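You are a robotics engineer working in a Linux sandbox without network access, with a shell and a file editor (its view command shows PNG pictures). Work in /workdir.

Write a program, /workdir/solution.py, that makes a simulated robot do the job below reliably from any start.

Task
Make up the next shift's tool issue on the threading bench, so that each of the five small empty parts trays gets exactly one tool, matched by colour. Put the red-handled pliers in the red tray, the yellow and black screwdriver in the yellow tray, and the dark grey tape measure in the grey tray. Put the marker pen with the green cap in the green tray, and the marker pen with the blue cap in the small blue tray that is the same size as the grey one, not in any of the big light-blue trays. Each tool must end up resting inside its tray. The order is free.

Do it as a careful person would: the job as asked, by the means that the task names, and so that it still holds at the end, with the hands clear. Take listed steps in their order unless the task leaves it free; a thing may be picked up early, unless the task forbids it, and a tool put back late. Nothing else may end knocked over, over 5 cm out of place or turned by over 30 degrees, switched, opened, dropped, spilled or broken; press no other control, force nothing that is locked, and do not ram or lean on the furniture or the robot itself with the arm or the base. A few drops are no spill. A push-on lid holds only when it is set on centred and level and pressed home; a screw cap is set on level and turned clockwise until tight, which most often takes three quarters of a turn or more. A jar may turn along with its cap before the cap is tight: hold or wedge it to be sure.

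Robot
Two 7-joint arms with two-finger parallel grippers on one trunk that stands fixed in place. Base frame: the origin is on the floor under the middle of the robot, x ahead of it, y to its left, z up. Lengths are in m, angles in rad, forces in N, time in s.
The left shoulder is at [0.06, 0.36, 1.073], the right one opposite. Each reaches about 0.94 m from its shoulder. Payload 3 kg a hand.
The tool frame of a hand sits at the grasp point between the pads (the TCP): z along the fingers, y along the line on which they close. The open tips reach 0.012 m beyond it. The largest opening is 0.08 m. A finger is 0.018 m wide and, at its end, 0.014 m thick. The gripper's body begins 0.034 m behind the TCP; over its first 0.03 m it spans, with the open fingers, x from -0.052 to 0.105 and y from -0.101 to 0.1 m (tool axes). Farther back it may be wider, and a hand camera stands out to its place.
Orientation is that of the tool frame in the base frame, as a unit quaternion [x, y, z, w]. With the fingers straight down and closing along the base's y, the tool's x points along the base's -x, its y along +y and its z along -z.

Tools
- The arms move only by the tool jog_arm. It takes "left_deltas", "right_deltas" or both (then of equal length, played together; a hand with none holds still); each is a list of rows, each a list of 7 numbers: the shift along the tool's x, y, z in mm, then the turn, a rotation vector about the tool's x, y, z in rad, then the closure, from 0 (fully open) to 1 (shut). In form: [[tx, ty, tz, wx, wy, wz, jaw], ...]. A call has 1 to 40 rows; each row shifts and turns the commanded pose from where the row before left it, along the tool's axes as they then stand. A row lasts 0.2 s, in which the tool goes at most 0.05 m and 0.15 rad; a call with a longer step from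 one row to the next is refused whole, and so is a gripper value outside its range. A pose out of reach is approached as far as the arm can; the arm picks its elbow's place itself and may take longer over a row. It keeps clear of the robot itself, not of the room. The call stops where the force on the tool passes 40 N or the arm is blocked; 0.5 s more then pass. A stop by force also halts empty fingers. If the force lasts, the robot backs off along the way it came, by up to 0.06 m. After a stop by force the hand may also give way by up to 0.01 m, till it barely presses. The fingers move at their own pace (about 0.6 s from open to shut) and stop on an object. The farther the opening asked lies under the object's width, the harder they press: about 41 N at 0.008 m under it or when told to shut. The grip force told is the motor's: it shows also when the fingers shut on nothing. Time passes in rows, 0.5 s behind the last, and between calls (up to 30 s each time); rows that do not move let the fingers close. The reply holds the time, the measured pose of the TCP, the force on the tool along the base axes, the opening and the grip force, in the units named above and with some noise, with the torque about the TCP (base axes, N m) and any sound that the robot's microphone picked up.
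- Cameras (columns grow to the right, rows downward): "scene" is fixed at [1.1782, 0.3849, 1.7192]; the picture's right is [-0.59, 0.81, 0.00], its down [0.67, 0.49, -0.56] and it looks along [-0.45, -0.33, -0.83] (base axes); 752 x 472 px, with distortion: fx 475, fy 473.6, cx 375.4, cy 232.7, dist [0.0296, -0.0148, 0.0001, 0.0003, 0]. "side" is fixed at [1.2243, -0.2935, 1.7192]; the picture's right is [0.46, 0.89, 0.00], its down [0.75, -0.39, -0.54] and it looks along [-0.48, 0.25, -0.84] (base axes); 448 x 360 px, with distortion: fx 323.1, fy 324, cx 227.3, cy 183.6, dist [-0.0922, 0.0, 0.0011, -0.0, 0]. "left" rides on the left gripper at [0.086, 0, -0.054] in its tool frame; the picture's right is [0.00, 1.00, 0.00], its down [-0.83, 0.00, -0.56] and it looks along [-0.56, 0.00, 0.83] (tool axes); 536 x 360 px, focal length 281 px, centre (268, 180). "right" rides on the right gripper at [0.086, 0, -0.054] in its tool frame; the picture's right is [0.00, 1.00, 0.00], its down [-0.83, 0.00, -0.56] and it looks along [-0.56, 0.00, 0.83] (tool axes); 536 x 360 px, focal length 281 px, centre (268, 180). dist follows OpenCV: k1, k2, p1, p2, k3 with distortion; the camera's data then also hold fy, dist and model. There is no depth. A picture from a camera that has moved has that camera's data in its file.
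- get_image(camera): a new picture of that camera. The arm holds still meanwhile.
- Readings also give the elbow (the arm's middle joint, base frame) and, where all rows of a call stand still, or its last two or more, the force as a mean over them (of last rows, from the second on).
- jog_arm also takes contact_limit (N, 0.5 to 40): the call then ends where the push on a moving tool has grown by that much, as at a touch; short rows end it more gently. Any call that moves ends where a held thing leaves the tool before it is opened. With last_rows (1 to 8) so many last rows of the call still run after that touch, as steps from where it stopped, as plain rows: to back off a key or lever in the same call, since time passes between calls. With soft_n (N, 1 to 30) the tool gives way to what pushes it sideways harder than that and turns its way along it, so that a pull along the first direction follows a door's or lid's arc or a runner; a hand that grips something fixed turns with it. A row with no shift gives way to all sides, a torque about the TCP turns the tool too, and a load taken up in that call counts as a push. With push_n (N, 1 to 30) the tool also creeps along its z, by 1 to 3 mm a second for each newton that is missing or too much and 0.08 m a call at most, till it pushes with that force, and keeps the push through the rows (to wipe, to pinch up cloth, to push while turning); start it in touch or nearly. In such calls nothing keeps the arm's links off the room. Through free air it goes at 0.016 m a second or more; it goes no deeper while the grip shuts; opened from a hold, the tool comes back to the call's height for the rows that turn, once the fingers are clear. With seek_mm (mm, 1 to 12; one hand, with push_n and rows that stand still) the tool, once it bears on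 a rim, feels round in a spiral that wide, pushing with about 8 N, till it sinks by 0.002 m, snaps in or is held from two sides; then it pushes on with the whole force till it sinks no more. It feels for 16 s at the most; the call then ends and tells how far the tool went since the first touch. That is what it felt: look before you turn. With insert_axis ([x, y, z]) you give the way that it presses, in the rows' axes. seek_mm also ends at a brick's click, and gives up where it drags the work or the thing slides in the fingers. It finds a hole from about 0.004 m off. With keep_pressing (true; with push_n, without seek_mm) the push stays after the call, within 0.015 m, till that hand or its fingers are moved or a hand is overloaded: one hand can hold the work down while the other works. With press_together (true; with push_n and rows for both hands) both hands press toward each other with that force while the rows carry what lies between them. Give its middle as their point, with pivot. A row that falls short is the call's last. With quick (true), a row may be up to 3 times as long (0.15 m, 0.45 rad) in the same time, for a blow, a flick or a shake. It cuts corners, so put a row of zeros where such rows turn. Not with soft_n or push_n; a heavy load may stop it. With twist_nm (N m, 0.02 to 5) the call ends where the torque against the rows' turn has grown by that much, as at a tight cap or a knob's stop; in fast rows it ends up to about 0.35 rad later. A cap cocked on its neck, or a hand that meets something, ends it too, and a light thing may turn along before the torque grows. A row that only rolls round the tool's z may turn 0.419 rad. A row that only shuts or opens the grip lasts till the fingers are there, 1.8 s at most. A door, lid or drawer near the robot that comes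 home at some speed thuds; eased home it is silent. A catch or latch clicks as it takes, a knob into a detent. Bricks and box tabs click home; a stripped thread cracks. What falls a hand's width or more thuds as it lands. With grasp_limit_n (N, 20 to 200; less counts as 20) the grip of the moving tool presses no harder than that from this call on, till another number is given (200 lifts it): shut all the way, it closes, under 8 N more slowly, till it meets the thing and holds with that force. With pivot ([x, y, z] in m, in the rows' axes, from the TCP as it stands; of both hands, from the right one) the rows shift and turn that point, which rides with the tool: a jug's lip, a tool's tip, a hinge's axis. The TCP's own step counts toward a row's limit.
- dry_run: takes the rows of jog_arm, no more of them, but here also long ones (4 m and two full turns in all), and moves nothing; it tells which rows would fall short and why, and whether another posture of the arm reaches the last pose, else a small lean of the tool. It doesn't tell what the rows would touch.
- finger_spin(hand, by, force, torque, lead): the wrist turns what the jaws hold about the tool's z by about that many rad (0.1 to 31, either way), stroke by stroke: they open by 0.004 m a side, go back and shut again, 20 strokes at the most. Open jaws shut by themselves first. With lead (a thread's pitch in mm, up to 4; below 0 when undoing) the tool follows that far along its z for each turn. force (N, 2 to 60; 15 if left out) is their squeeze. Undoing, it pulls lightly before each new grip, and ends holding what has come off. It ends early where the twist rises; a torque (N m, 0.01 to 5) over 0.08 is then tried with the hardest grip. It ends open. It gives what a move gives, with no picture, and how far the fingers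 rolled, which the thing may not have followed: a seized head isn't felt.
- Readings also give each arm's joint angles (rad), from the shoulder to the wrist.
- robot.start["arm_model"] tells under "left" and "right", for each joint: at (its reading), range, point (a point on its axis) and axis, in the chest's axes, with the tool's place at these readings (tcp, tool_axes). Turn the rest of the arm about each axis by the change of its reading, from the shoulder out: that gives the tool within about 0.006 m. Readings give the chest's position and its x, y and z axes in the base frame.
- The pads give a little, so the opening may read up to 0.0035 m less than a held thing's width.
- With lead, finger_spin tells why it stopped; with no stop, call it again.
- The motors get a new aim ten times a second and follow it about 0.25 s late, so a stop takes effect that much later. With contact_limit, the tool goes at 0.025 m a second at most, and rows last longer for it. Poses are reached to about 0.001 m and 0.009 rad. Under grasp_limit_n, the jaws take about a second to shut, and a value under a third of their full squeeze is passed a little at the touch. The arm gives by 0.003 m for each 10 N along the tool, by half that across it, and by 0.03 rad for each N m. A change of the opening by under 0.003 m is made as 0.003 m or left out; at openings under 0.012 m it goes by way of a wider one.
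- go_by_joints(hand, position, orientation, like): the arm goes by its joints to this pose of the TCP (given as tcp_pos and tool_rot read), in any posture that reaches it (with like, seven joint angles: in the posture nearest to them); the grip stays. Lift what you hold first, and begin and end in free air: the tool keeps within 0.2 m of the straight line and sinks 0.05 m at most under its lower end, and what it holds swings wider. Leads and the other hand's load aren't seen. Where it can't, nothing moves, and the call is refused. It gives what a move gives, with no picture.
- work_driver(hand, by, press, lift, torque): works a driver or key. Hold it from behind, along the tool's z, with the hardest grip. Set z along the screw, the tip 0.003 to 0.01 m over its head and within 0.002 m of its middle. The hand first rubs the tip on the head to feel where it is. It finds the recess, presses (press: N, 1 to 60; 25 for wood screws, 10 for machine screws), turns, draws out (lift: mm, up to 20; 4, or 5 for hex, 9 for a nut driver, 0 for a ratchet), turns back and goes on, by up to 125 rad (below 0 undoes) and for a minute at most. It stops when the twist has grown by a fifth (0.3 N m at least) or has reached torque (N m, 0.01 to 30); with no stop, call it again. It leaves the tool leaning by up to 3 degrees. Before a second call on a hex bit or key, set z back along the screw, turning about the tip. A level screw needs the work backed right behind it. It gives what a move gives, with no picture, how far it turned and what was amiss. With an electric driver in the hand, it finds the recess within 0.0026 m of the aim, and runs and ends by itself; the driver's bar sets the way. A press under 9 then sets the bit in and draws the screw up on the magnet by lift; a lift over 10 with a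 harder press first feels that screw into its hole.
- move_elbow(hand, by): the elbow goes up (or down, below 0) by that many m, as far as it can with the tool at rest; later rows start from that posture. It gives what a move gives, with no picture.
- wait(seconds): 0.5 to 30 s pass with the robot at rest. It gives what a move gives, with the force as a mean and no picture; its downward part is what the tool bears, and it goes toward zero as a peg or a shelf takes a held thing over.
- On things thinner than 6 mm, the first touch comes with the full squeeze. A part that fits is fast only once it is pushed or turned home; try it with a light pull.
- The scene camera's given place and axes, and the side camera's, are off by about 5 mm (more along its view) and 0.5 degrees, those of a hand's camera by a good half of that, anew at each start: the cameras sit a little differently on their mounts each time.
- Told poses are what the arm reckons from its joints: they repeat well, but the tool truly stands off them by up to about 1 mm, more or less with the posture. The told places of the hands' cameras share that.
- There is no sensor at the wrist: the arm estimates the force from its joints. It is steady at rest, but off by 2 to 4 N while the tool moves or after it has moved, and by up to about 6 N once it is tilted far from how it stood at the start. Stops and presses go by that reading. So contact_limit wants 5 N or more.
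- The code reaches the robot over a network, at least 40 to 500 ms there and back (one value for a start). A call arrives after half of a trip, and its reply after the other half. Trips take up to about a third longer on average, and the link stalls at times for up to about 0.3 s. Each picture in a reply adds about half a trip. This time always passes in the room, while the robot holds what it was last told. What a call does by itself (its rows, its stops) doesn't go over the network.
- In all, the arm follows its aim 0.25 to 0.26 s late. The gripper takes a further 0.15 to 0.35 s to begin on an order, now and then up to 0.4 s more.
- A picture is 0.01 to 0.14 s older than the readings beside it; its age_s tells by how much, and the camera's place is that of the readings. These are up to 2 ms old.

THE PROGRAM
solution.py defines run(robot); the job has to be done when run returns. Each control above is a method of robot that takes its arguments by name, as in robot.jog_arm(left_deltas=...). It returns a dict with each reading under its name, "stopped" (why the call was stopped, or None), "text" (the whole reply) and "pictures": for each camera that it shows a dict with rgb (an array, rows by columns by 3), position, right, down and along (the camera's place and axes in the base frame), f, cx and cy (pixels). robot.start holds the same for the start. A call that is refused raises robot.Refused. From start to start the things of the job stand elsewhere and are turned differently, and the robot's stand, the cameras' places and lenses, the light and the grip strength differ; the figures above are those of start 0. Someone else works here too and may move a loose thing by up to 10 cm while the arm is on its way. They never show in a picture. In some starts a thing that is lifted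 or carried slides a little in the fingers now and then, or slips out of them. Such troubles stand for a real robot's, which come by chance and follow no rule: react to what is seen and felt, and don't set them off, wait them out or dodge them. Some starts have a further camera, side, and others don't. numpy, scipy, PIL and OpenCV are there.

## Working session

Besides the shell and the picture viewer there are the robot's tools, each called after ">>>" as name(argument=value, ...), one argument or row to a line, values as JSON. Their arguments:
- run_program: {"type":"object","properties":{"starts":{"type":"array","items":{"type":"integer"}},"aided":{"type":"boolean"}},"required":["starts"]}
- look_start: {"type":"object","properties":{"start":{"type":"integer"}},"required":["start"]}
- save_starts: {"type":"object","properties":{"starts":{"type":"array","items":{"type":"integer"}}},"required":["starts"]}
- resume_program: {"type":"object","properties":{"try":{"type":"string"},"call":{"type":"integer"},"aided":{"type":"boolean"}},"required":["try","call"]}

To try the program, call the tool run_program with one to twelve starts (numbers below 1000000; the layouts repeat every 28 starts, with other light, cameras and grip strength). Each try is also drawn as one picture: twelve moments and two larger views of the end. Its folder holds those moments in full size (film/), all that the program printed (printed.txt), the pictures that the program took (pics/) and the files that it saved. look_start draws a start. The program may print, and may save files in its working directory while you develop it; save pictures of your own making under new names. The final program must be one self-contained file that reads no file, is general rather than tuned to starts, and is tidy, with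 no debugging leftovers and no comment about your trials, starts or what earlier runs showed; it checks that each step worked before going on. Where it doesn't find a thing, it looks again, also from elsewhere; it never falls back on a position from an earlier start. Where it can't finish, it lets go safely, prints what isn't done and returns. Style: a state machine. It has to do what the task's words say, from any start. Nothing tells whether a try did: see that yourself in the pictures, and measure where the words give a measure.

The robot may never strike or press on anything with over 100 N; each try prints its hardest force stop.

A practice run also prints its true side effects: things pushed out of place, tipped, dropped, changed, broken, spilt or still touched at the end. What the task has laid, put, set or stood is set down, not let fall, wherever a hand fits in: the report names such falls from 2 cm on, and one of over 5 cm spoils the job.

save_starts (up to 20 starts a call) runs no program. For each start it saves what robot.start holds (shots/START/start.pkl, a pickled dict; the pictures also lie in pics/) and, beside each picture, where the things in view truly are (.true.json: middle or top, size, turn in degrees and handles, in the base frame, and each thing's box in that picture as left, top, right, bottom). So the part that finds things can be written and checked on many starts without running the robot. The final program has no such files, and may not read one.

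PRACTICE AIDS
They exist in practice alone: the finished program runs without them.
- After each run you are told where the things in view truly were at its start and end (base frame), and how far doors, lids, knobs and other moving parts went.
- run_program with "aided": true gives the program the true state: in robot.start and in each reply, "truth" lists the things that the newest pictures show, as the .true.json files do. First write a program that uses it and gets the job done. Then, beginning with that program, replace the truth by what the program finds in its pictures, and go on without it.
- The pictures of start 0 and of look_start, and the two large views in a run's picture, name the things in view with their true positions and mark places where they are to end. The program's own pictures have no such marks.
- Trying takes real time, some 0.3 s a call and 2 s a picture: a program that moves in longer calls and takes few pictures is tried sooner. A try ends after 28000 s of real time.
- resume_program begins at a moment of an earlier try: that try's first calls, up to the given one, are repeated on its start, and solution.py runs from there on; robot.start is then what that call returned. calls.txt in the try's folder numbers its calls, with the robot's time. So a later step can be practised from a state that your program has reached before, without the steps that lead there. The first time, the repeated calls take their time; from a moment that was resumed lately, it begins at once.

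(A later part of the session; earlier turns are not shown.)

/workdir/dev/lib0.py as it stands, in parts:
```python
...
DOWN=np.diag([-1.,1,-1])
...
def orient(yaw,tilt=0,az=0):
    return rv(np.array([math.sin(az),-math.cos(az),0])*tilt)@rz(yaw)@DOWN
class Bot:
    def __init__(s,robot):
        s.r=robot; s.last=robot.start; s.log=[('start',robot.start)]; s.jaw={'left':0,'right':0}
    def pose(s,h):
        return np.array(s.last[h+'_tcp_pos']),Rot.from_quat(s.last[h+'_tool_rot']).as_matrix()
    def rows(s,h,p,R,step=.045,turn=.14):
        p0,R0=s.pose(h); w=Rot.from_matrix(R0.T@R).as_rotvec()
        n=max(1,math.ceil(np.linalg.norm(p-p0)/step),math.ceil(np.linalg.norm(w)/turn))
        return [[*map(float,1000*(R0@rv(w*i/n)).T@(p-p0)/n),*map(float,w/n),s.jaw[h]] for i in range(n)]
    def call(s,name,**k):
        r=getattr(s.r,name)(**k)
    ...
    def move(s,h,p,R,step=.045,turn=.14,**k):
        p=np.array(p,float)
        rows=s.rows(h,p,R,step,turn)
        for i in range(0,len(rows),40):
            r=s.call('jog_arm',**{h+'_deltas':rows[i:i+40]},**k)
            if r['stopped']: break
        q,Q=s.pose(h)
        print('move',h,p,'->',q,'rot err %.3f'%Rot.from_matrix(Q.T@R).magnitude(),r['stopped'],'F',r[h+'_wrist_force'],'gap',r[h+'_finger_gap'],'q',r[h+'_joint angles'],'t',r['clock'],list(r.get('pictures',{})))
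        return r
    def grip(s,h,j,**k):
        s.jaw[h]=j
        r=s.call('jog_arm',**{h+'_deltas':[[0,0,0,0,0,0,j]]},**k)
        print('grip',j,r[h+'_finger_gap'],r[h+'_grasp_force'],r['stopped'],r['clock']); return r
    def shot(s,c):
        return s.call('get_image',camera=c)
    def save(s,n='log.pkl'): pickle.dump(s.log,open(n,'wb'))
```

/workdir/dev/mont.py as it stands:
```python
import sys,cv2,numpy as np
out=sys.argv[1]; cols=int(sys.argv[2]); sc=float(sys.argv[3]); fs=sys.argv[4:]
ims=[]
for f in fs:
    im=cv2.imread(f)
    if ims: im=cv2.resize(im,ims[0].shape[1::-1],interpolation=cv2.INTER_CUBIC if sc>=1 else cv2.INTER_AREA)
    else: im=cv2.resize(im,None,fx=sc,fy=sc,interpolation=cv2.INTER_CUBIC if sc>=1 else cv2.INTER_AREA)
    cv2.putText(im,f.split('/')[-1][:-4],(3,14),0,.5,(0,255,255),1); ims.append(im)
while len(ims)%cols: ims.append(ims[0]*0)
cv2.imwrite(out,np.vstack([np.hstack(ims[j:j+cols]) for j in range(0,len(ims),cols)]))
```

View /workdir/v/a.png

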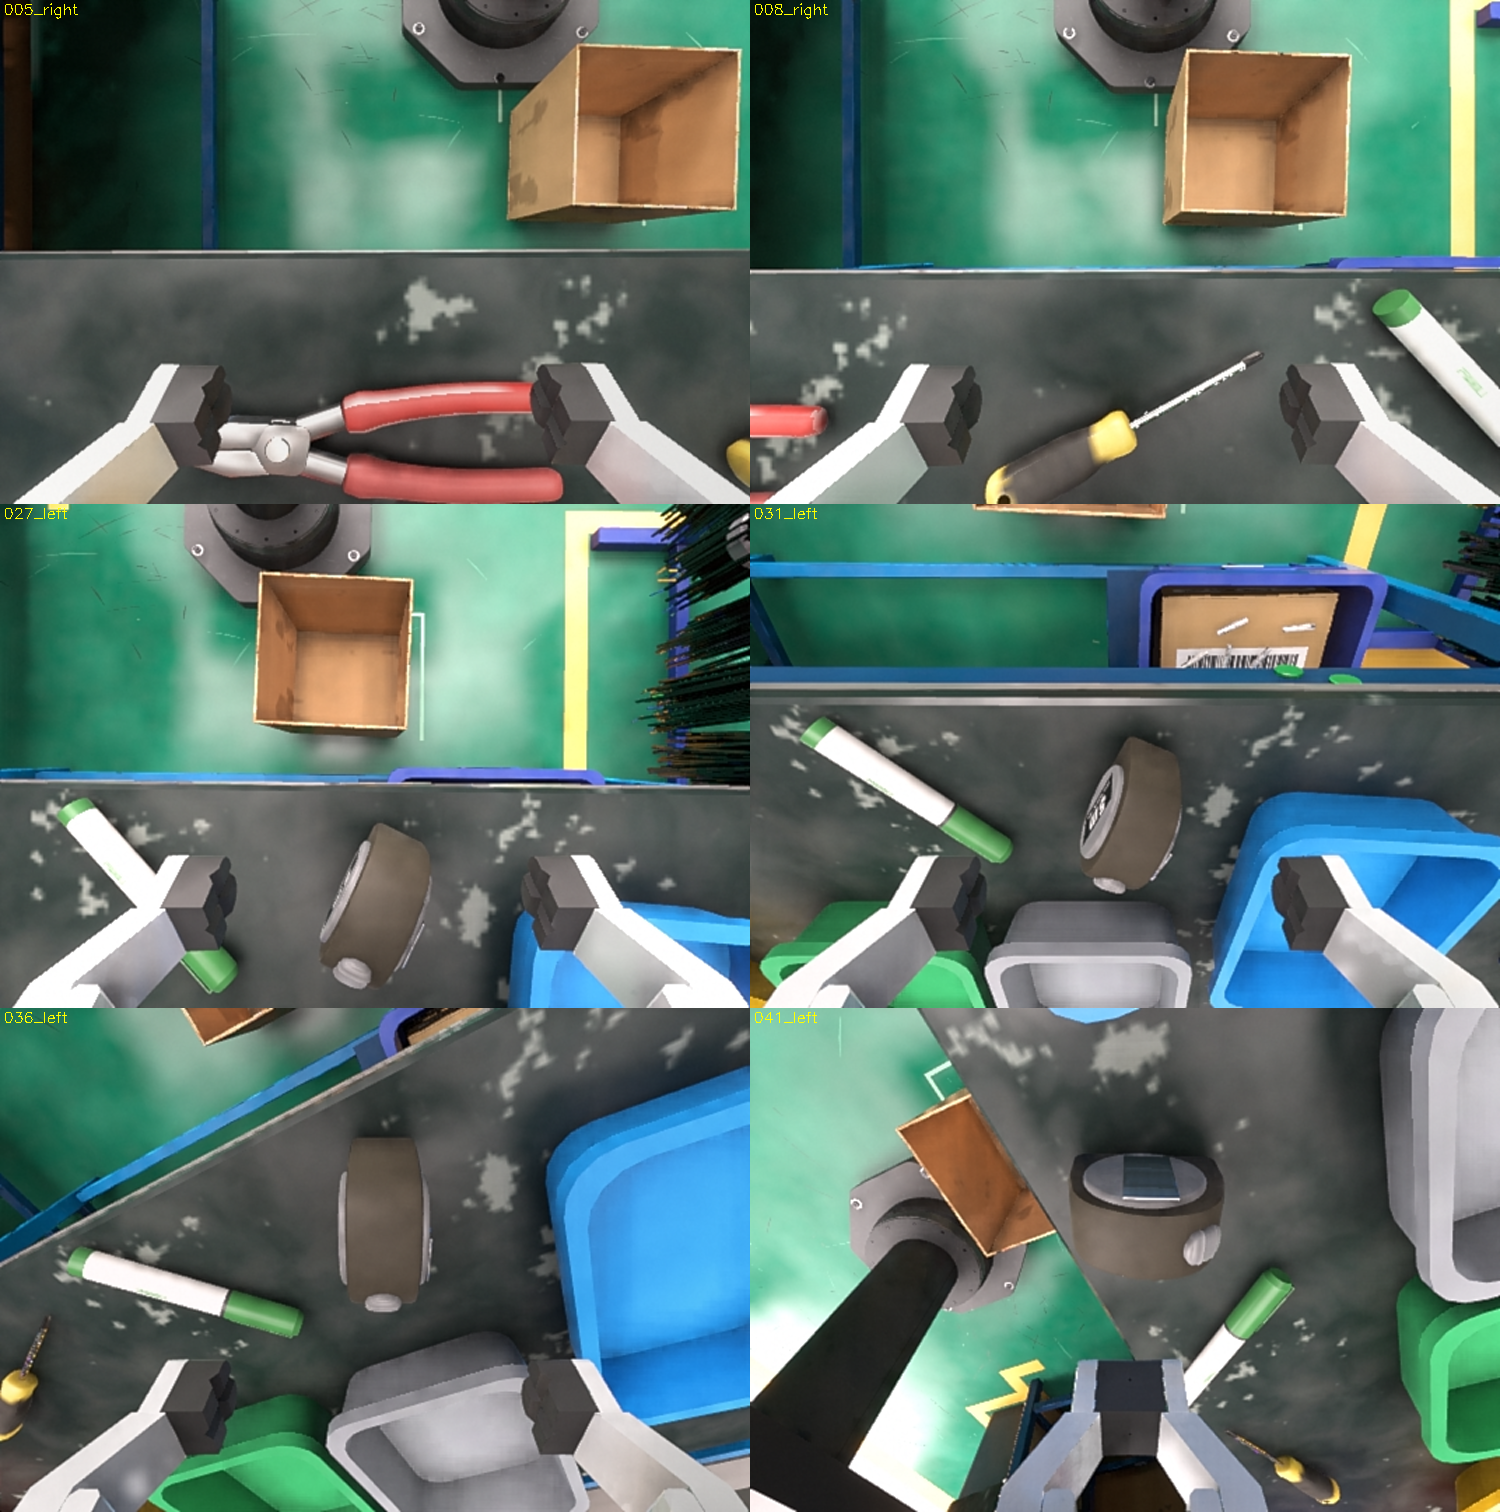

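```bash
cd /workdir/dev; cat > e2.py <<'E'
def run(robot):
    b=Bot(robot); h='right'
    R=orient(0,-.596)
    b.move(h,[.73,-.29,.86],R); b.shot(h)
    b.move(h,[.72,-.06,.88],R); b.shot(h)
    b.move(h,[.62,-.29,.95],DOWN)
    b.move(h,[.62,-.29,.95],orient(1.55)); b.shot(h)
    b.move(h,[.62,-.29,.95],orient(3.1)); b.shot(h)
    R=orient(3.1,.596)
    b.move(h,[.65,-.29,.85],R); b.shot(h)
    b.move(h,[.64,-.06,.85],R); b.shot(h)
    b.move(h,[.795,-.375,.90],R); b.shot(h)
    b.move(h,[.795,-.375,.85],R); b.shot(h)
    b.move(h,[.86,-.15,.90],R); b.shot(h)
    b.move(h,[.82,.0,.90],R); b.shot(h)
    b.move(h,[.62,-.29,.95],orient(3.1))
    b.move(h,[.62,-.29,.95],orient(1.6))
    b.move(h,[.62,-.29,.95],orient(0))
    b.move(h,[.55,-.375,.86],orient(0,.3)); b.shot(h)
    b.move(h,[.55,-.375,.84],orient(0,.5)); b.shot(h)
    b.move(h,[.55,-.375,.95],orient(0))
    h='left'
    b.move(h,[.62,.29,.95],DOWN)
    b.move(h,[.62,.29,.95],orient(-1.55)); b.shot(h)
    b.move(h,[.62,.29,.95],orient(-3.1)); b.shot(h)
    R=orient(-3.1,.596)
    b.move(h,[.73,.383,.90],R); b.shot(h)
    b.move(h,[.84,.21,.90],R); b.shot(h)
    b.move(h,[.76,.588,.85],R); b.shot(h)
    b.move(h,[.63,.238,.90],R); b.shot(h)
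    b.move(h,[.63,.107,.87],R); b.shot(h)
    b.move(h,[.62,.29,.95],orient(-3.1))
    b.move(h,[.62,.29,.95],orient(-1.55))
    b.move(h,[.62,.29,.95],DOWN)
    b.move(h,[.55,.383,.95],DOWN)
    b.move(h,[.55,.383,.84],orient(0,.4)); b.shot(h)
    b.move(h,[.55,.383,.95],DOWN)
    # touch the floors
    b.grip(h,1)
    b.move(h,[.769,.383,.86],DOWN)
    b.move(h,[.769,.383,.79],DOWN)
    b.move(h,[.769,.383,.755],DOWN,step=.003,contact_limit=6); b.shot('scene'); b.shot('side')
    b.move(h,[.769,.383,.90],DOWN)
    b.move(h,[.70,.56,.90],DOWN)
    b.move(h,[.70,.56,.78],DOWN)
    b.move(h,[.70,.56,.755],DOWN,step=.003,contact_limit=6)
    b.move(h,[.70,.56,.90],DOWN)
    h='right'
    b.grip(h,1)
    b.move(h,[.836,-.375,.86],DOWN)
    b.move(h,[.836,-.375,.79],DOWN)
    b.move(h,[.836,-.375,.755],DOWN,step=.003,contact_limit=6); b.shot('scene'); b.shot('side')
    b.move(h,[.836,-.375,.86],DOWN)
    b.save()
E
cat lib0.py e2.py > ../solution.py
```

```text
(no output)
```

>>> run_program(
  starts=[13],
  aided=true,
)

```text
start 13: the program ran to its end; ended at 98 s after 69 calls; force stops 0; side effects: none; picture: runs/004_start13/film.png
truly, at the start (base frame, m): pliers middle [0.692, -0.291, 0.758], turned -90.0 degrees; parts tray middle [0.836, -0.375, 0.77], turned -84.0 degrees; cross screwdriver middle [0.681, -0.059, 0.761], turned 118.0 degrees; parts tray middle [0.91, -0.148, 0.77], turned 49.0 degrees; marker pen middle [0.674, 0.107, 0.759], turned 43.0 degrees; parts tray middle [0.88, 0.05, 0.775], turned 0.0 degrees; tape measure middle [0.669, 0.238, 0.783], turned -25.0 degrees; parts tray middle [0.88, 0.21, 0.775], turned 0.0 degrees; marker pen middle [0.803, 0.588, 0.759], turned -179.0 degrees; parts tray middle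 [0.769, 0.383, 0.775], turned 176.0 degrees
truly, at the end (base frame, m): pliers middle [0.692, -0.291, 0.758], turned -90.0 degrees; parts tray middle [0.836, -0.375, 0.77], turned -84.0 degrees; cross screwdriver middle [0.681, -0.059, 0.761], turned 118.0 degrees; parts tray middle [0.91, -0.148, 0.77], turned 49.0 degrees; marker pen middle [0.674, 0.107, 0.759], turned 43.0 degrees; parts tray middle [0.88, 0.05, 0.775], turned 0.0 degrees; tape measure middle [0.669, 0.238, 0.783], turned -25.0 degrees; parts tray middle [0.88, 0.21, 0.775], turned 0.0 degrees; marker pen middle [0.803, 0.588, 0.759], turned -179.0 degrees; parts tray middle [0.769, 0.383, 0.775], turned 176.0 degrees; insulating sleeve middle [0.868, -0.696, 0.823], turned 115.0 degrees; insulating sleeve middle [0.813, -0.7, 0.823], turned -151.0 degrees; insulating sleeve middle [0.925, -0.692, 0.823], turned 83.0 degrees; box of insulating sleeves middle [0.87, -0.725, 0.786], turned -86.0 degrees; tie tray middle [0.87, -0.725, 0.8], turned -86.0 degrees
ve left [0.769 0.383 0.86 ] -> [0.7691 0.3814 0.8595] rot err 0.004 None F [0.7, 0.5, 1.8] gap 0.0 q [0.435, 0.853, -0.599, 1.497, 0.543, 0.965, -0.318] t 75.9 []
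move left [0.769 0.383 0.79 ] -> [0.7697 0.3841 0.791 ] rot err 0.002 None F [0.8, 0.1, 1.6] gap 0.0 q [0.387, 0.967, -0.532, 1.47, 0.579, 0.866, -0.337] t 76.9 []
move left [0.769 0.383 0.755] -> [0.7696 0.3826 0.7675] rot err 0.007 stopped in row 11 (left hand): the force on the tool changed by as much as was asked; the commanded pose now lies on the row's line, as far along as the tool got F [0.7, -1.6, 1.5] gap 0.0 q [0.389, 1.012, -0.531, 1.457, 0.613, 0.834, -0.354] t 79.7 []
move left [0.769 0.383 0.9  ] -> [0.7683 0.3844 0.8993] rot err 0.002 None F [0.9, -0.6, 1.5] gap 0.0 q [0.436, 0.78, -0.606, 1.508, 0.496, 1.009, -0.302] t 81.2 []
move left [0.7  0.56 0.9 ] -> [0.7    0.56   0.9002] rot err 0.007 None F [0.8, -0.4, 1.4] gap 0.0 q [0.276, 0.691, -0.682, 1.698, 0.527, 0.944, -0.616] t 82.8 []
move left [0.7  0.56 0.78] -> [0.6996 0.5604 0.7805] rot err 0.006 None F [0.5, -0.3, 2.3] gap 0.0 q [0.197, 0.899, -0.567, 1.665, 0.641, 0.771, -0.674] t 84.1 []
move left [0.7   0.56  0.755] -> [0.7001 0.5597 0.7632] rot err 0.008 stopped in row 9 (left hand): the force on the tool changed by as much as was asked; the commanded pose now lies on the row's line, as far along as the tool got F [1.1, -1.0, 0.7] gap 0.0 q [0.18, 0.929, -0.545, 1.651, 0.656, 0.75, -0.674] t 86.4 []
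move left [0.7  0.56 0.9 ] -> [0.6994 0.5596 0.9002] rot err 0.003 None F [0.2, -0.1, 1.1] gap 0.0 q [0.276, 0.689, -0.682, 1.703, 0.522, 0.939, -0.613] t 88.0 []
grip 1 0.0 33.3 None 90.0
move right [ 0.836 -0.375  0.86 ] -> [ 0.836 -0.375  0.861] rot err 0.006 None F [0.0, -0.8, -0.4] gap 0.0 q [-0.038, 1.004, 0.033, 1.051, -0.035, 1.091, -0.003] t 92.0 []
move right [ 0.836 -0.375  0.79 ] -> [ 0.836  -0.375   0.7897] rot err 0.010 None F [0.5, 0.3, -0.7] gap 0.0 q [-0.042, 1.121, 0.037, 1.03, -0.028, 0.988, -0.009] t 93.8 []
move right [ 0.836 -0.375  0.755] -> [ 0.8357 -0.3751  0.7664] rot err 0.003 stopped in row 10 (right hand): the force on the tool changed by as much as was asked; the commanded pose now lies on the row's line, as far along as the tool got F [0.8, -0.4, 0.4] gap 0.0 q [-0.035, 1.175, 0.03, 0.988, -0.035, 0.981, -0.003] t 96.5 []
move right [ 0.836 -0.375  0.86 ] -> [ 0.8359 -0.3753  0.8596] rot err 0.009 None F [1.0, 0.3, -0.7] gap 0.0 q [-0.038, 0.997, 0.031, 1.065, -0.033, 1.079, -0.012] t 98.0 []
```

```bash
cd /workdir; P=runs/004_start13/pics; ls $P | grep png | tr '\n' ' '; cut -c1-200 runs/004_start13/printed.txt | head -32; python3 dev/mont.py v/a.png 3 1.0 $(ls $P/*.png | grep -v 000_ | head -21)
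```

```text
000_left.png 000_right.png 000_scene.png 000_side.png 002_right.png 004_right.png 008_right.png 011_right.png 013_right.png 015_right.png 018_right.png 020_right.png 022_right.png 025_right.png 031_right.png 034_right.png 039_left.png 041_left.png 043_left.png 046_left.png 048_left.png 051_left.png 053_left.png 061_left.png 068_scene.png 069_side.png 081_scene.png 082_side.png move right [ 0.73 -0.29  0.86] -> [ 0.7297 -0.2893  0.8596] rot err 0.002 None F [-0.2, 0.3, -0.3] gap 0.0799 q [0.072, 1.204, 0.042, 0.653, 0.017, 1.88, 0.096] t 2.0 []
move right [ 0.72 -0.06  0.88] -> [ 0.7244 -0.2133  0.8666] rot err 0.008 None F [-0.3, -0.4, 0.6] gap 0.0799 q [0.133, 1.302, 0.18, 0.466, -0.049, 1.957, 0.227] t 3.8 []
move right [ 0.62 -0.29  0.95] -> [ 0.6204 -0.29    0.949 ] rot err 0.009 None F [0.6, -0.7, -0.1] gap 0.0799 q [0.003, 0.208, 0.124, 2.136, -0.03, 0.805, 0.143] t 6.8 []
move right [ 0.62 -0.29  0.95] -> [ 0.6199 -0.29    0.9514] rot err 0.003 None F [-0.1, 0.3, -1.4] gap 0.0799 q [-0.138, 0.206, 0.269, 2.143, -0.075, 0.799, -1.375] t 10.6 []
move right [ 0.62 -0.29  0.95] -> [ 0.62   -0.2904  0.9501] rot err 0.005 None F [0.5, 0.3, -0.5] gap 0.0799 q [-0.29, 0.22, 0.422, 2.143, -0.126, 0.798, -2.892] t 13.8 []
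move right [ 0.65 -0.29  0.85] -> [ 0.6499 -0.2898  0.8498] rot err 0.008 None F [0.3, -0.1, -1.6] gap 0.0799 q [0.667, 0.59, -0.709, 2.276, -0.897, -0.354, -1.977] t 16.0 []
move right [ 0.64 -0.06  0.85] -> [ 0.6397 -0.0596  0.8501] rot err 0.003 None F [0.6, 0.5, -1.2] gap 0.0799 q [0.974, 0.623, -0.567, 2.087, -0.712, -0.005, -1.805] t 18.0 []
move right [ 0.795 -0.375  0.9  ] -> [ 0.7964 -0.3729  0.8992] rot err 0.006 None F [0.8, -0.8, -1.1] gap 0.0799 q [-0.312, 0.66, 0.251, 1.829, -0.665, 0.093, -2.616] t 21.1 []
move right [ 0.795 -0.375  0.85 ] -> [ 0.7947 -0.3778  0.8507] rot err 0.004 None F [0.8, 1.0, -1.0] gap 0.0799 q [-0.216, 0.747, 0.126, 1.805, -0.665, 0.0, -2.588] t 23.1 []
move right [ 0.86 -0.15  0.9 ] -> [ 0.861  -0.1517  0.8999] rot err 0.001 None F [1.8, 0.5, -0.6] gap 0.0799 q [0.171, 0.885, 0.096, 1.368, -0.578, 0.354, -2.4] t 25.8 []
move right [0.82 0.   0.9 ] -> [0.8197 0.0015 0.9   ] rot err 0.003 None F [0.8, 0.4, -1.0] gap 0.0799 q [0.421, 0.942, 0.049, 1.234, -0.623, 0.496, -2.176] t 28.1 []
move right [ 0.62 -0.29  0.95] -> [ 0.6203 -0.2898  0.9501] rot err 0.004 None F [1.1, 0.7, -0.5] gap 0.0799 q [-0.246, 0.216, 0.377, 2.142, -0.105, 0.801, -2.902] t 30.5 []
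move right [ 0.62 -0.29  0.95] -> [ 0.6206 -0.2903  0.9502] rot err 0.008 None F [0.2, -1.3, -0.5] gap 0.0799 q [-0.093, 0.209, 0.222, 2.136, -0.072, 0.808, -1.426] t 33.3 []
move right [ 0.62 -0.29  0.95] -> [ 0.6196 -0.2905  0.9503] rot err 0.002 None F [0.0, -0.2, -2.1] gap 0.0799 q [0.056, 0.199, 0.07, 2.145, -0.021, 0.798, 0.14] t 36.5 []
move right [ 0.55  -0.375  0.86 ] -> [ 0.5505 -0.3749  0.8602] rot err 0.007 None F [0.7, 1.4, -0.8] gap 0.0799 q [-0.105, 0.194, 0.073, 2.616, 0.031, 0.028, -0.068] t 37.9 []
move right [ 0.55  -0.375  0.84 ] -> [ 0.5502 -0.3754  0.8396] rot err 0.002 None F [0.4, -0.8, -1.2] gap 0.0799 q [-0.112, 0.319, 0.075, 2.679, 0.007, -0.354, -0.056] t 39.4 []
move right [ 0.55  -0.375  0.95 ] -> [ 0.5505 -0.3733  0.95  ] rot err 0.008 None F [0.0, 0.4, -0.6] gap 0.0799 q [-0.07, 0.009, 0.045, 2.402, -0.012, 0.731, -0.014] t 41.8 []
move left [0.62 0.29 0.95] -> [0.6205 0.2908 0.9501] rot err 0.006 None F [-0.5, -0.7, 1.4] gap 0.0799 q [0.099, 0.201, 0.024, 2.142, -0.01, 0.801, 0.134] t 43.3 []
move left [0.62 0.29 0.95] -> [0.6194 0.2897 0.9502] rot err 0.007 None F [0.2, -0.7, 0.0] gap 0.0799 q [-0.049, 0.201, 0.176, 2.149, -0.044, 0.792, -1.4] t 46.3 []
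move left [0.62 0.29 0.95] -> [0.62   0.2894 0.9503] rot err 0.002 None F [-1.0, -1.0, 2.0] gap 0.0799 q [-0.197, 0.211, 0.33, 2.142, -0.096, 0.803, -2.908] t 49.5 []
move left [0.73  0.383 0.9  ] -> [0.7291 0.3819 0.9011] rot err 0.002 None F [2.7, -2.8, 2.4] gap 0.0799 q [-0.176, 0.485, 0.087, 2.129, -0.367, -0.065, -2.841] t 51.2 []
move left [0.84 0.21 0.9 ] -> [0.8404 0.2115 0.8991] rot err 0.004 None F [3.1, -1.1, 1.3] gap 0.0799 q [0.237, 0.775, -0.075, 1.585, -0.288, 0.209, -2.635] t 53.1 []
move left [0.76  0.588 0.85 ] -> [0.7589 0.588  0.8485] rot err 0.003 None F [4.0, -1.1, 1.9] gap 0.0799 q [-0.773, 0.81, 0.44, 1.813, -0.407, 0.045, -3.239] t 55.8 []
move left [0.63  0.238 0.9  ] -> [0.6307 0.2376 0.9002] rot err 0.006 None F [3.9, -0.8, 1.9] gap 0.0799 q [0.771, 0.358, -0.545, 2.443, -0.049, -0.187, -2.733] t 58.4 []
move left [0.63  0.107 0.87 ] -> [0.63   0.1068 0.8698] rot err 0.005 None F [2.8, -1.0, 2.5] gap 0.0799 q [1.11, 0.572, -0.648, 2.271, 0.068, -0.108, -2.539] t 59.8 []
move left [0.62 0.29 0.95] -> [0.6203 0.2901 0.9504] rot err 0.006 None F [0.2, -0.5, 1.7] gap 0.0799 q [0.574, 0.225, -0.461, 2.138, 0.136, 0.808, -3.074] t 61.8 []
move left [0.62 0.29 0.95] -> [0.6203 0.29   0.9499] rot err 0.005 None F [1.2, -1.0, 1.8] gap 0.0799 q [0.756, 0.253, -0.648, 2.138, 0.211, 0.812, -1.567] t 64.8 []
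move left [0.62 0.29 0.95] -> [0.6196 0.2899 0.9496] rot err 0.004 None F [0.3, -1.3, 2.7] gap 0.0799 q [0.997, 0.318, -0.899, 2.136, 0.34, 0.829, -0.112] t 67.8 []
move left [0.55  0.383 0.95 ] -> [0.5503 0.3823 0.9499] rot err 0.007 None F [0.5, 0.1, 0.0] gap 0.0799 q [1.014, 0.016, -1.061, 2.405, 0.024, 0.728, -0.072] t 69.0 []
move left [0.55  0.383 0.84 ] -> [0.5505 0.3832 0.8411] rot err 0.007 None F [2.4, -1.8, 2.4] gap 0.0799 q [0.288, 0.316, -0.129, 2.44, 1.51, -0.03, -1.339] t 70.6 []
move left [0.55  0.383 0.95 ] -> [0.5496 0.3836 0.9494] rot err 0.003 None F [0.1, -0.1, -0.1] gap 0.0799 q [0.857, 0.016, -0.904, 2.405, 0.017, 0.73, -0.059] t 72.7 []
grip 1 0.0 33.6 None 74.1
```

View /workdir/v/a.png

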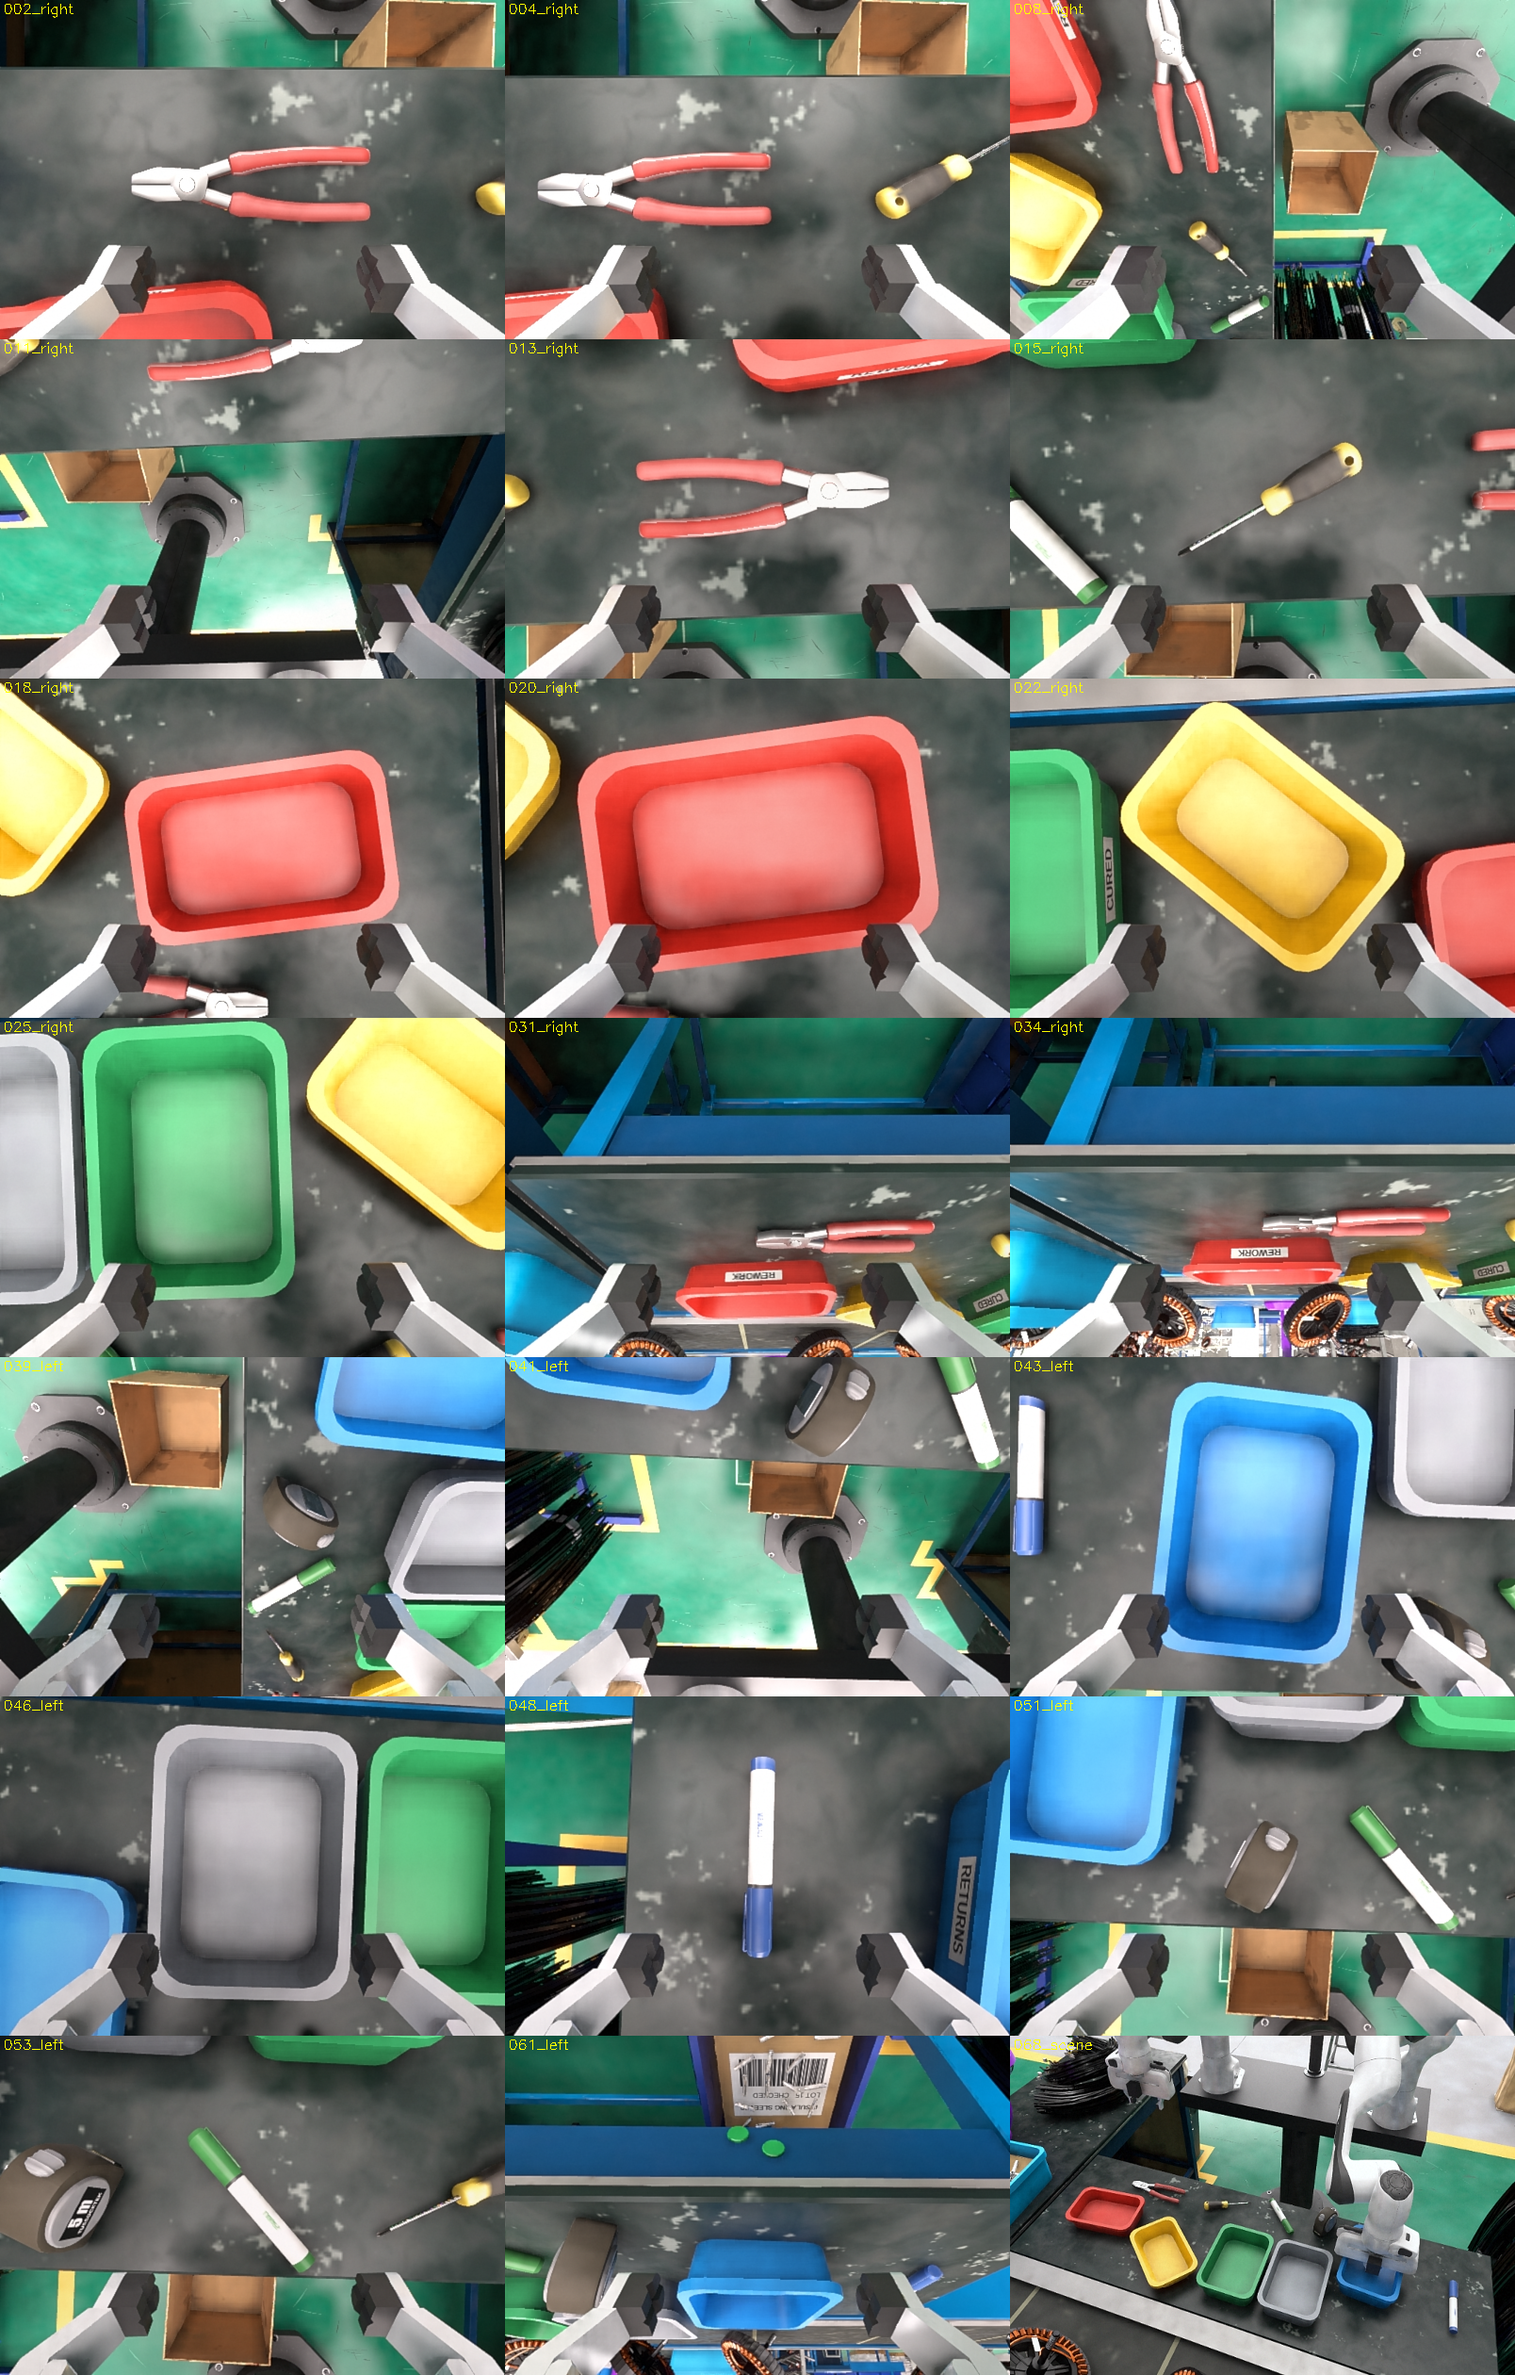

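```bash
cd /workdir; cat > dev/meas.py <<'E'
import cv2,json,numpy as np
def load(f):
    c=json.load(open(f[:-4]+'.json')); c['rgb']=cv2.imread(f); return c
def proj(c,P):
    d=P-np.array(c['position']); z=d@c['along']
    return np.stack([c['cx']+c['f']*(d@c['right'])/z, c['cy']+c['f']*(d@c['down'])/z],-1)
def ortho(c,cen,yaw,z,L=.11,W=.08,res=.0004):
    u,v=np.meshgrid(np.arange(-L,L,res),np.arange(W,-W,-res)); a=np.radians(yaw)
    P=np.stack([cen[0]+u*np.cos(a)-v*np.sin(a),cen[1]+u*np.sin(a)+v*np.cos(a),0*u+z],-1)
    q=(proj(c,P)-.5).astype(np.float32); im=cv2.remap(c['rgb'],q[...,0],q[...,1],cv2.INTER_CUBIC)
    o=im.copy()
    for k in range(-20,21):
        x=int(round((L+k*.01)/res)); y=int(round((W+k*.01)/res)); col=(255,255,0) if k%5==0 else (160,160,160)
        cv2.line(o,(x,0),(x,999),col,1); cv2.line(o,(0,y),(999,y),col,1)
    return cv2.addWeighted(im,.6,o,.4,0)
if __name__=='__main__':
    P='runs/004_start13/pics/'
    r=load(P+'018_right.png'); b=load(P+'043_left.png')
    ims=[ortho(r,(.836,-.375),-84,.79),ortho(r,(.836,-.375),-84,.754),ortho(b,(.769,.383),176,.80),ortho(b,(.769,.383),176,.754),
     ortho(load(P+'013_right.png'),(.692,-.291),-90,.758,W=.04),ortho(load(P+'015_right.png'),(.681,-.059),118,.761,W=.04),
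     ortho(load(P+'048_left.png'),(.803,.588),-179,.759,W=.04),ortho(load(P+'051_left.png'),(.669,.238),-25,.79,W=.04)]
    cv2.imwrite('v/a.png',np.vstack([np.hstack(ims[i:i+2]) for i in (0,2,4,6)]))
E
python3 dev/meas.py
```

```text
(no output)
```

View /workdir/v/a.png

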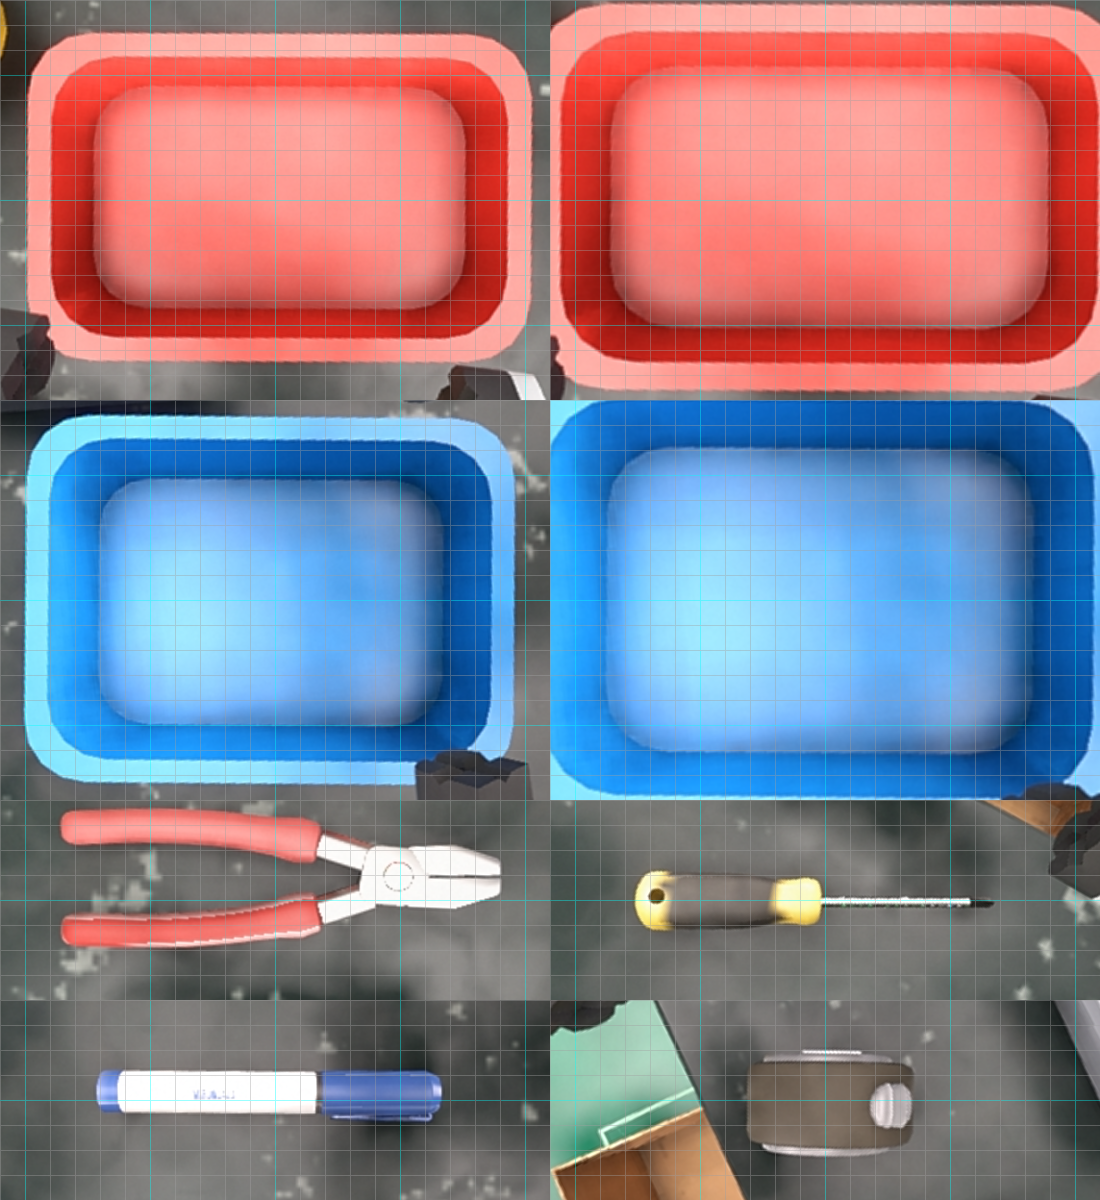

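```bash
cd /workdir/dev; python3 - <<'E'
s=open('lib0.py').read()
s=s.replace("        print('move'","        if s.verbose or (r['stopped'] and 'contact_limit' not in k) or (not r['stopped'] and np.linalg.norm(q-p)>.005): print('move'").replace("class Bot:\n","class Bot:\n    verbose=False\n")
open('lib0.py','w').write(s)
E
cat > e3.py <<'E'
def run(robot):
    b=Bot(robot); h='right'
    def probe(tag,p0,p1,R):
        b.move(h,p0,R); r=b.move(h,p1,R,step=.004,contact_limit=6)
        print(tag,b.pose(h)[0],'HIT' if r['stopped'] else 'free'); b.move(h,p0,R)
    b.grip(h,1)
    y=-.25
    b.move(h,[.56,y,.85],DOWN)
    probe('edge',[.57,y,.745],[.62,y,.745],DOWN)
    for d in (.014,.02,.025,.03,.035,.045,.055):
        probe(f'-x {d}',[.6-d,y,.73],[.6-d,y,.675],DOWN)
    b.move(h,[.55,y,.85],DOWN)
    R=orient(math.pi/2); b.move(h,[.55,y,.85],R)
    for d in (.05,.07,.085,.095,.1,.105):
        probe(f'y {d}',[.6-d,y,.73],[.6-d,y,.675],R)
    for z in (.755,.745,.735,.725):
        probe(f'finger side {z}',[.56,y,z],[.6,y,z],R)
    b.move(h,[.55,y,.85],R)
    R=orient(math.pi*.75); b.move(h,[.55,y,.85],R)
    for d in (.04,.06,.07,.08,.09,.1):
        probe(f'diag {d}',[.6-d,y,.73],[.6-d,y,.675],R)
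    b.move(h,[.55,y,.85],R)
    R=orient(math.pi); b.move(h,[.55,y,.85],R)
    for d in (.02,.04,.06,.07,.08,.09,.1,.11):
        probe(f'+x {d}',[.6-d,y,.73],[.6-d,y,.675],R)
    b.move(h,[.55,y,.85],R)
    R=orient(math.pi,.35); b.move(h,[.55,y,.85],R)
    for d in (.012,.03,.05,.07):
        probe(f'+x tilt20 {d}',[.6-d,y,.75],[.6-d,y,.675],R)
    b.move(h,[.55,y,.9],orient(math.pi))
    # red tray at .88,-.31: lip and wall
    R=orient(math.pi,0)
    b.move(h,[.76,-.31,.86],R)
    for x in (.769,.773,.777,.781,.79,.794,.798,.802,.806,.81):
        probe(f'lip {x}',[x,-.31,.815],[x,-.31,.76],R)
    b.move(h,[.70,-.25,.86],R)
    R=orient(math.pi,.7); b.move(h,[.70,-.25,.86],R)
    probe('tilt40 table',[.70,-.25,.80],[.70,-.25,.75],R)
    b.move(h,[.70,-.25,.86],R)
    R=orient(math.pi,1.0); b.move(h,[.75,-.25,.88],R)
    probe('tilt57 table',[.75,-.25,.82],[.75,-.25,.75],R)
    b.move(h,[.75,-.25,.88],R)
E
cat lib0.py e3.py > ../solution.py
```

```text
(no output)
```

>>> run_program(
  starts=[3],
)

```text
start 3: the program ran to its end; ended at 260 s after 161 calls; force stops 1, the hardest at 40 N; side effects: none; picture: runs/005_start3/film.png
truly, at the start (base frame, m): pliers middle [0.806, -0.445, 0.758], turned -153.0 degrees; parts tray middle [0.88, -0.31, 0.77], turned 0.0 degrees; cross screwdriver middle [0.756, 0.039, 0.761], turned -90.0 degrees; parts tray middle [0.88, -0.16, 0.77], turned 0.0 degrees; marker pen middle [0.71, 0.115, 0.759], turned 81.0 degrees; parts tray middle [0.88, 0.0, 0.775], turned 0.0 degrees; tape measure middle [0.633, 0.222, 0.783], turned 118.0 degrees; parts tray middle [0.88, 0.16, 0.775], turned 0.0 degrees; marker pen middle [0.718, 0.278, 0.759], turned -104.0 degrees; parts tray middle [0.932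, 0.359, 0.775], turned 77.0 degrees
truly, at the end (base frame, m): pliers middle [0.806, -0.445, 0.758], turned -153.0 degrees; parts tray middle [0.88, -0.31, 0.77], turned 0.0 degrees; cross screwdriver middle [0.756, 0.039, 0.761], turned -90.0 degrees; parts tray middle [0.88, -0.16, 0.77], turned 0.0 degrees; marker pen middle [0.71, 0.115, 0.759], turned 81.0 degrees; parts tray middle [0.88, 0.0, 0.775], turned 0.0 degrees; tape measure middle [0.633, 0.222, 0.783], turned 118.0 degrees; parts tray middle [0.88, 0.16, 0.775], turned 0.0 degrees; marker pen middle [0.718, 0.278, 0.759], turned -104.0 degrees; parts tray middle [0.932, 0.359, 0.775], turned 77.0 degrees
e
y 0.05 [ 0.5505 -0.2486  0.7154] HIT
y 0.07 [ 0.5306 -0.2505  0.7154] HIT
y 0.085 [ 0.5151 -0.2504  0.7126] HIT
y 0.095 [ 0.5053 -0.2492  0.6746] free
y 0.1 [ 0.5002 -0.2498  0.6754] free
y 0.105 [ 0.4955 -0.2498  0.6748] free
finger side 0.755 [ 0.5974 -0.2492  0.7548] HIT
finger side 0.745 [ 0.5974 -0.2495  0.7449] HIT
finger side 0.735 [ 0.591  -0.2496  0.7355] HIT
finger side 0.725 [ 0.5865 -0.2501  0.7248] HIT
diag 0.04 [ 0.5605 -0.2507  0.7153] HIT
diag 0.06 [ 0.5395 -0.2488  0.715 ] HIT
diag 0.07 [ 0.53   -0.2499  0.7056] HIT
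diag 0.08 [ 0.5197 -0.2493  0.6754] free
diag 0.09 [ 0.5094 -0.2506  0.6742] free
diag 0.1 [ 0.5003 -0.25    0.6752] free
+x 0.02 [ 0.5807 -0.25    0.7002] HIT
+x 0.04 [ 0.5601 -0.2504  0.7003] HIT
+x 0.06 [ 0.5406 -0.2502  0.7005] HIT
+x 0.07 [ 0.5307 -0.2499  0.6998] HIT
+x 0.08 [ 0.5194 -0.2504  0.7002] HIT
+x 0.09 [ 0.5099 -0.2497  0.6933] HIT
+x 0.1 [ 0.5002 -0.25    0.6761] free
+x 0.11 [ 0.4895 -0.2502  0.6755] free
+x tilt20 0.012 [ 0.5881 -0.2506  0.6741] free
+x tilt20 0.03 [ 0.5698 -0.2496  0.675 ] free
+x tilt20 0.05 [ 0.5498 -0.2508  0.6748] free
+x tilt20 0.07 [ 0.5294 -0.2506  0.6743] free
lip 0.769 [ 0.7696 -0.3096  0.7623] HIT
lip 0.773 [ 0.7729 -0.3109  0.7624] HIT
lip 0.777 [ 0.7767 -0.3094  0.8023] HIT
lip 0.781 [ 0.7811 -0.31    0.8023] HIT
lip 0.79 [ 0.7904 -0.3103  0.8024] HIT
lip 0.794 [ 0.7944 -0.3105  0.8025] HIT
lip 0.798 [ 0.7981 -0.31    0.802 ] HIT
lip 0.802 [ 0.8023 -0.3098  0.7698] HIT
lip 0.806 [ 0.806  -0.3099  0.7664] HIT
lip 0.81 [ 0.8106 -0.3087  0.7663] HIT
tilt40 table [ 0.6998 -0.249   0.7653] HIT
move right [ 0.75 -0.25  0.88] -> [ 0.7424 -0.2506  0.8774] rot err 0.053 None F [0.6, -0.3, -2.1] gap 0.0 q [0.648, 0.773, -0.52, 2.105, -0.017, -0.571, -2.69] t 256.5 []
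move right [ 0.75 -0.25  0.82] -> [ 0.7432 -0.2499  0.8754] rot err 0.053 None F [0.1, -0.8, -0.8] gap 0.0 q [0.648, 0.78, -0.518, 2.1, -0.016, -0.572, -2.688] t 257.3 []
move right [ 0.75 -0.25  0.75] -> [ 0.7428 -0.2499  0.8713] rot err 0.053 None F [0.1, -1.5, 0.8] gap 0.0 q [0.646, 0.791, -0.517, 2.096, -0.014, -0.578, -2.684] t 258.4 []
tilt57 table [ 0.7428 -0.2499  0.8713] free
move right [ 0.75 -0.25  0.82] -> [ 0.7445 -0.249   0.8699] rot err 0.059 None F [0.6, -0.5, 0.5] gap 0.0 q [0.686, 0.812, -0.572, 2.087, -0.065, -0.565, -2.611] t 259.3 []
move right [ 0.75 -0.25  0.88] -> [ 0.7458 -0.2492  0.8713] rot err 0.054 None F [0.2, -0.5, -1.0] gap 0.0 q [0.67, 0.805, -0.546, 2.086, -0.024, -0.567, -2.663] t 260.2 []
```

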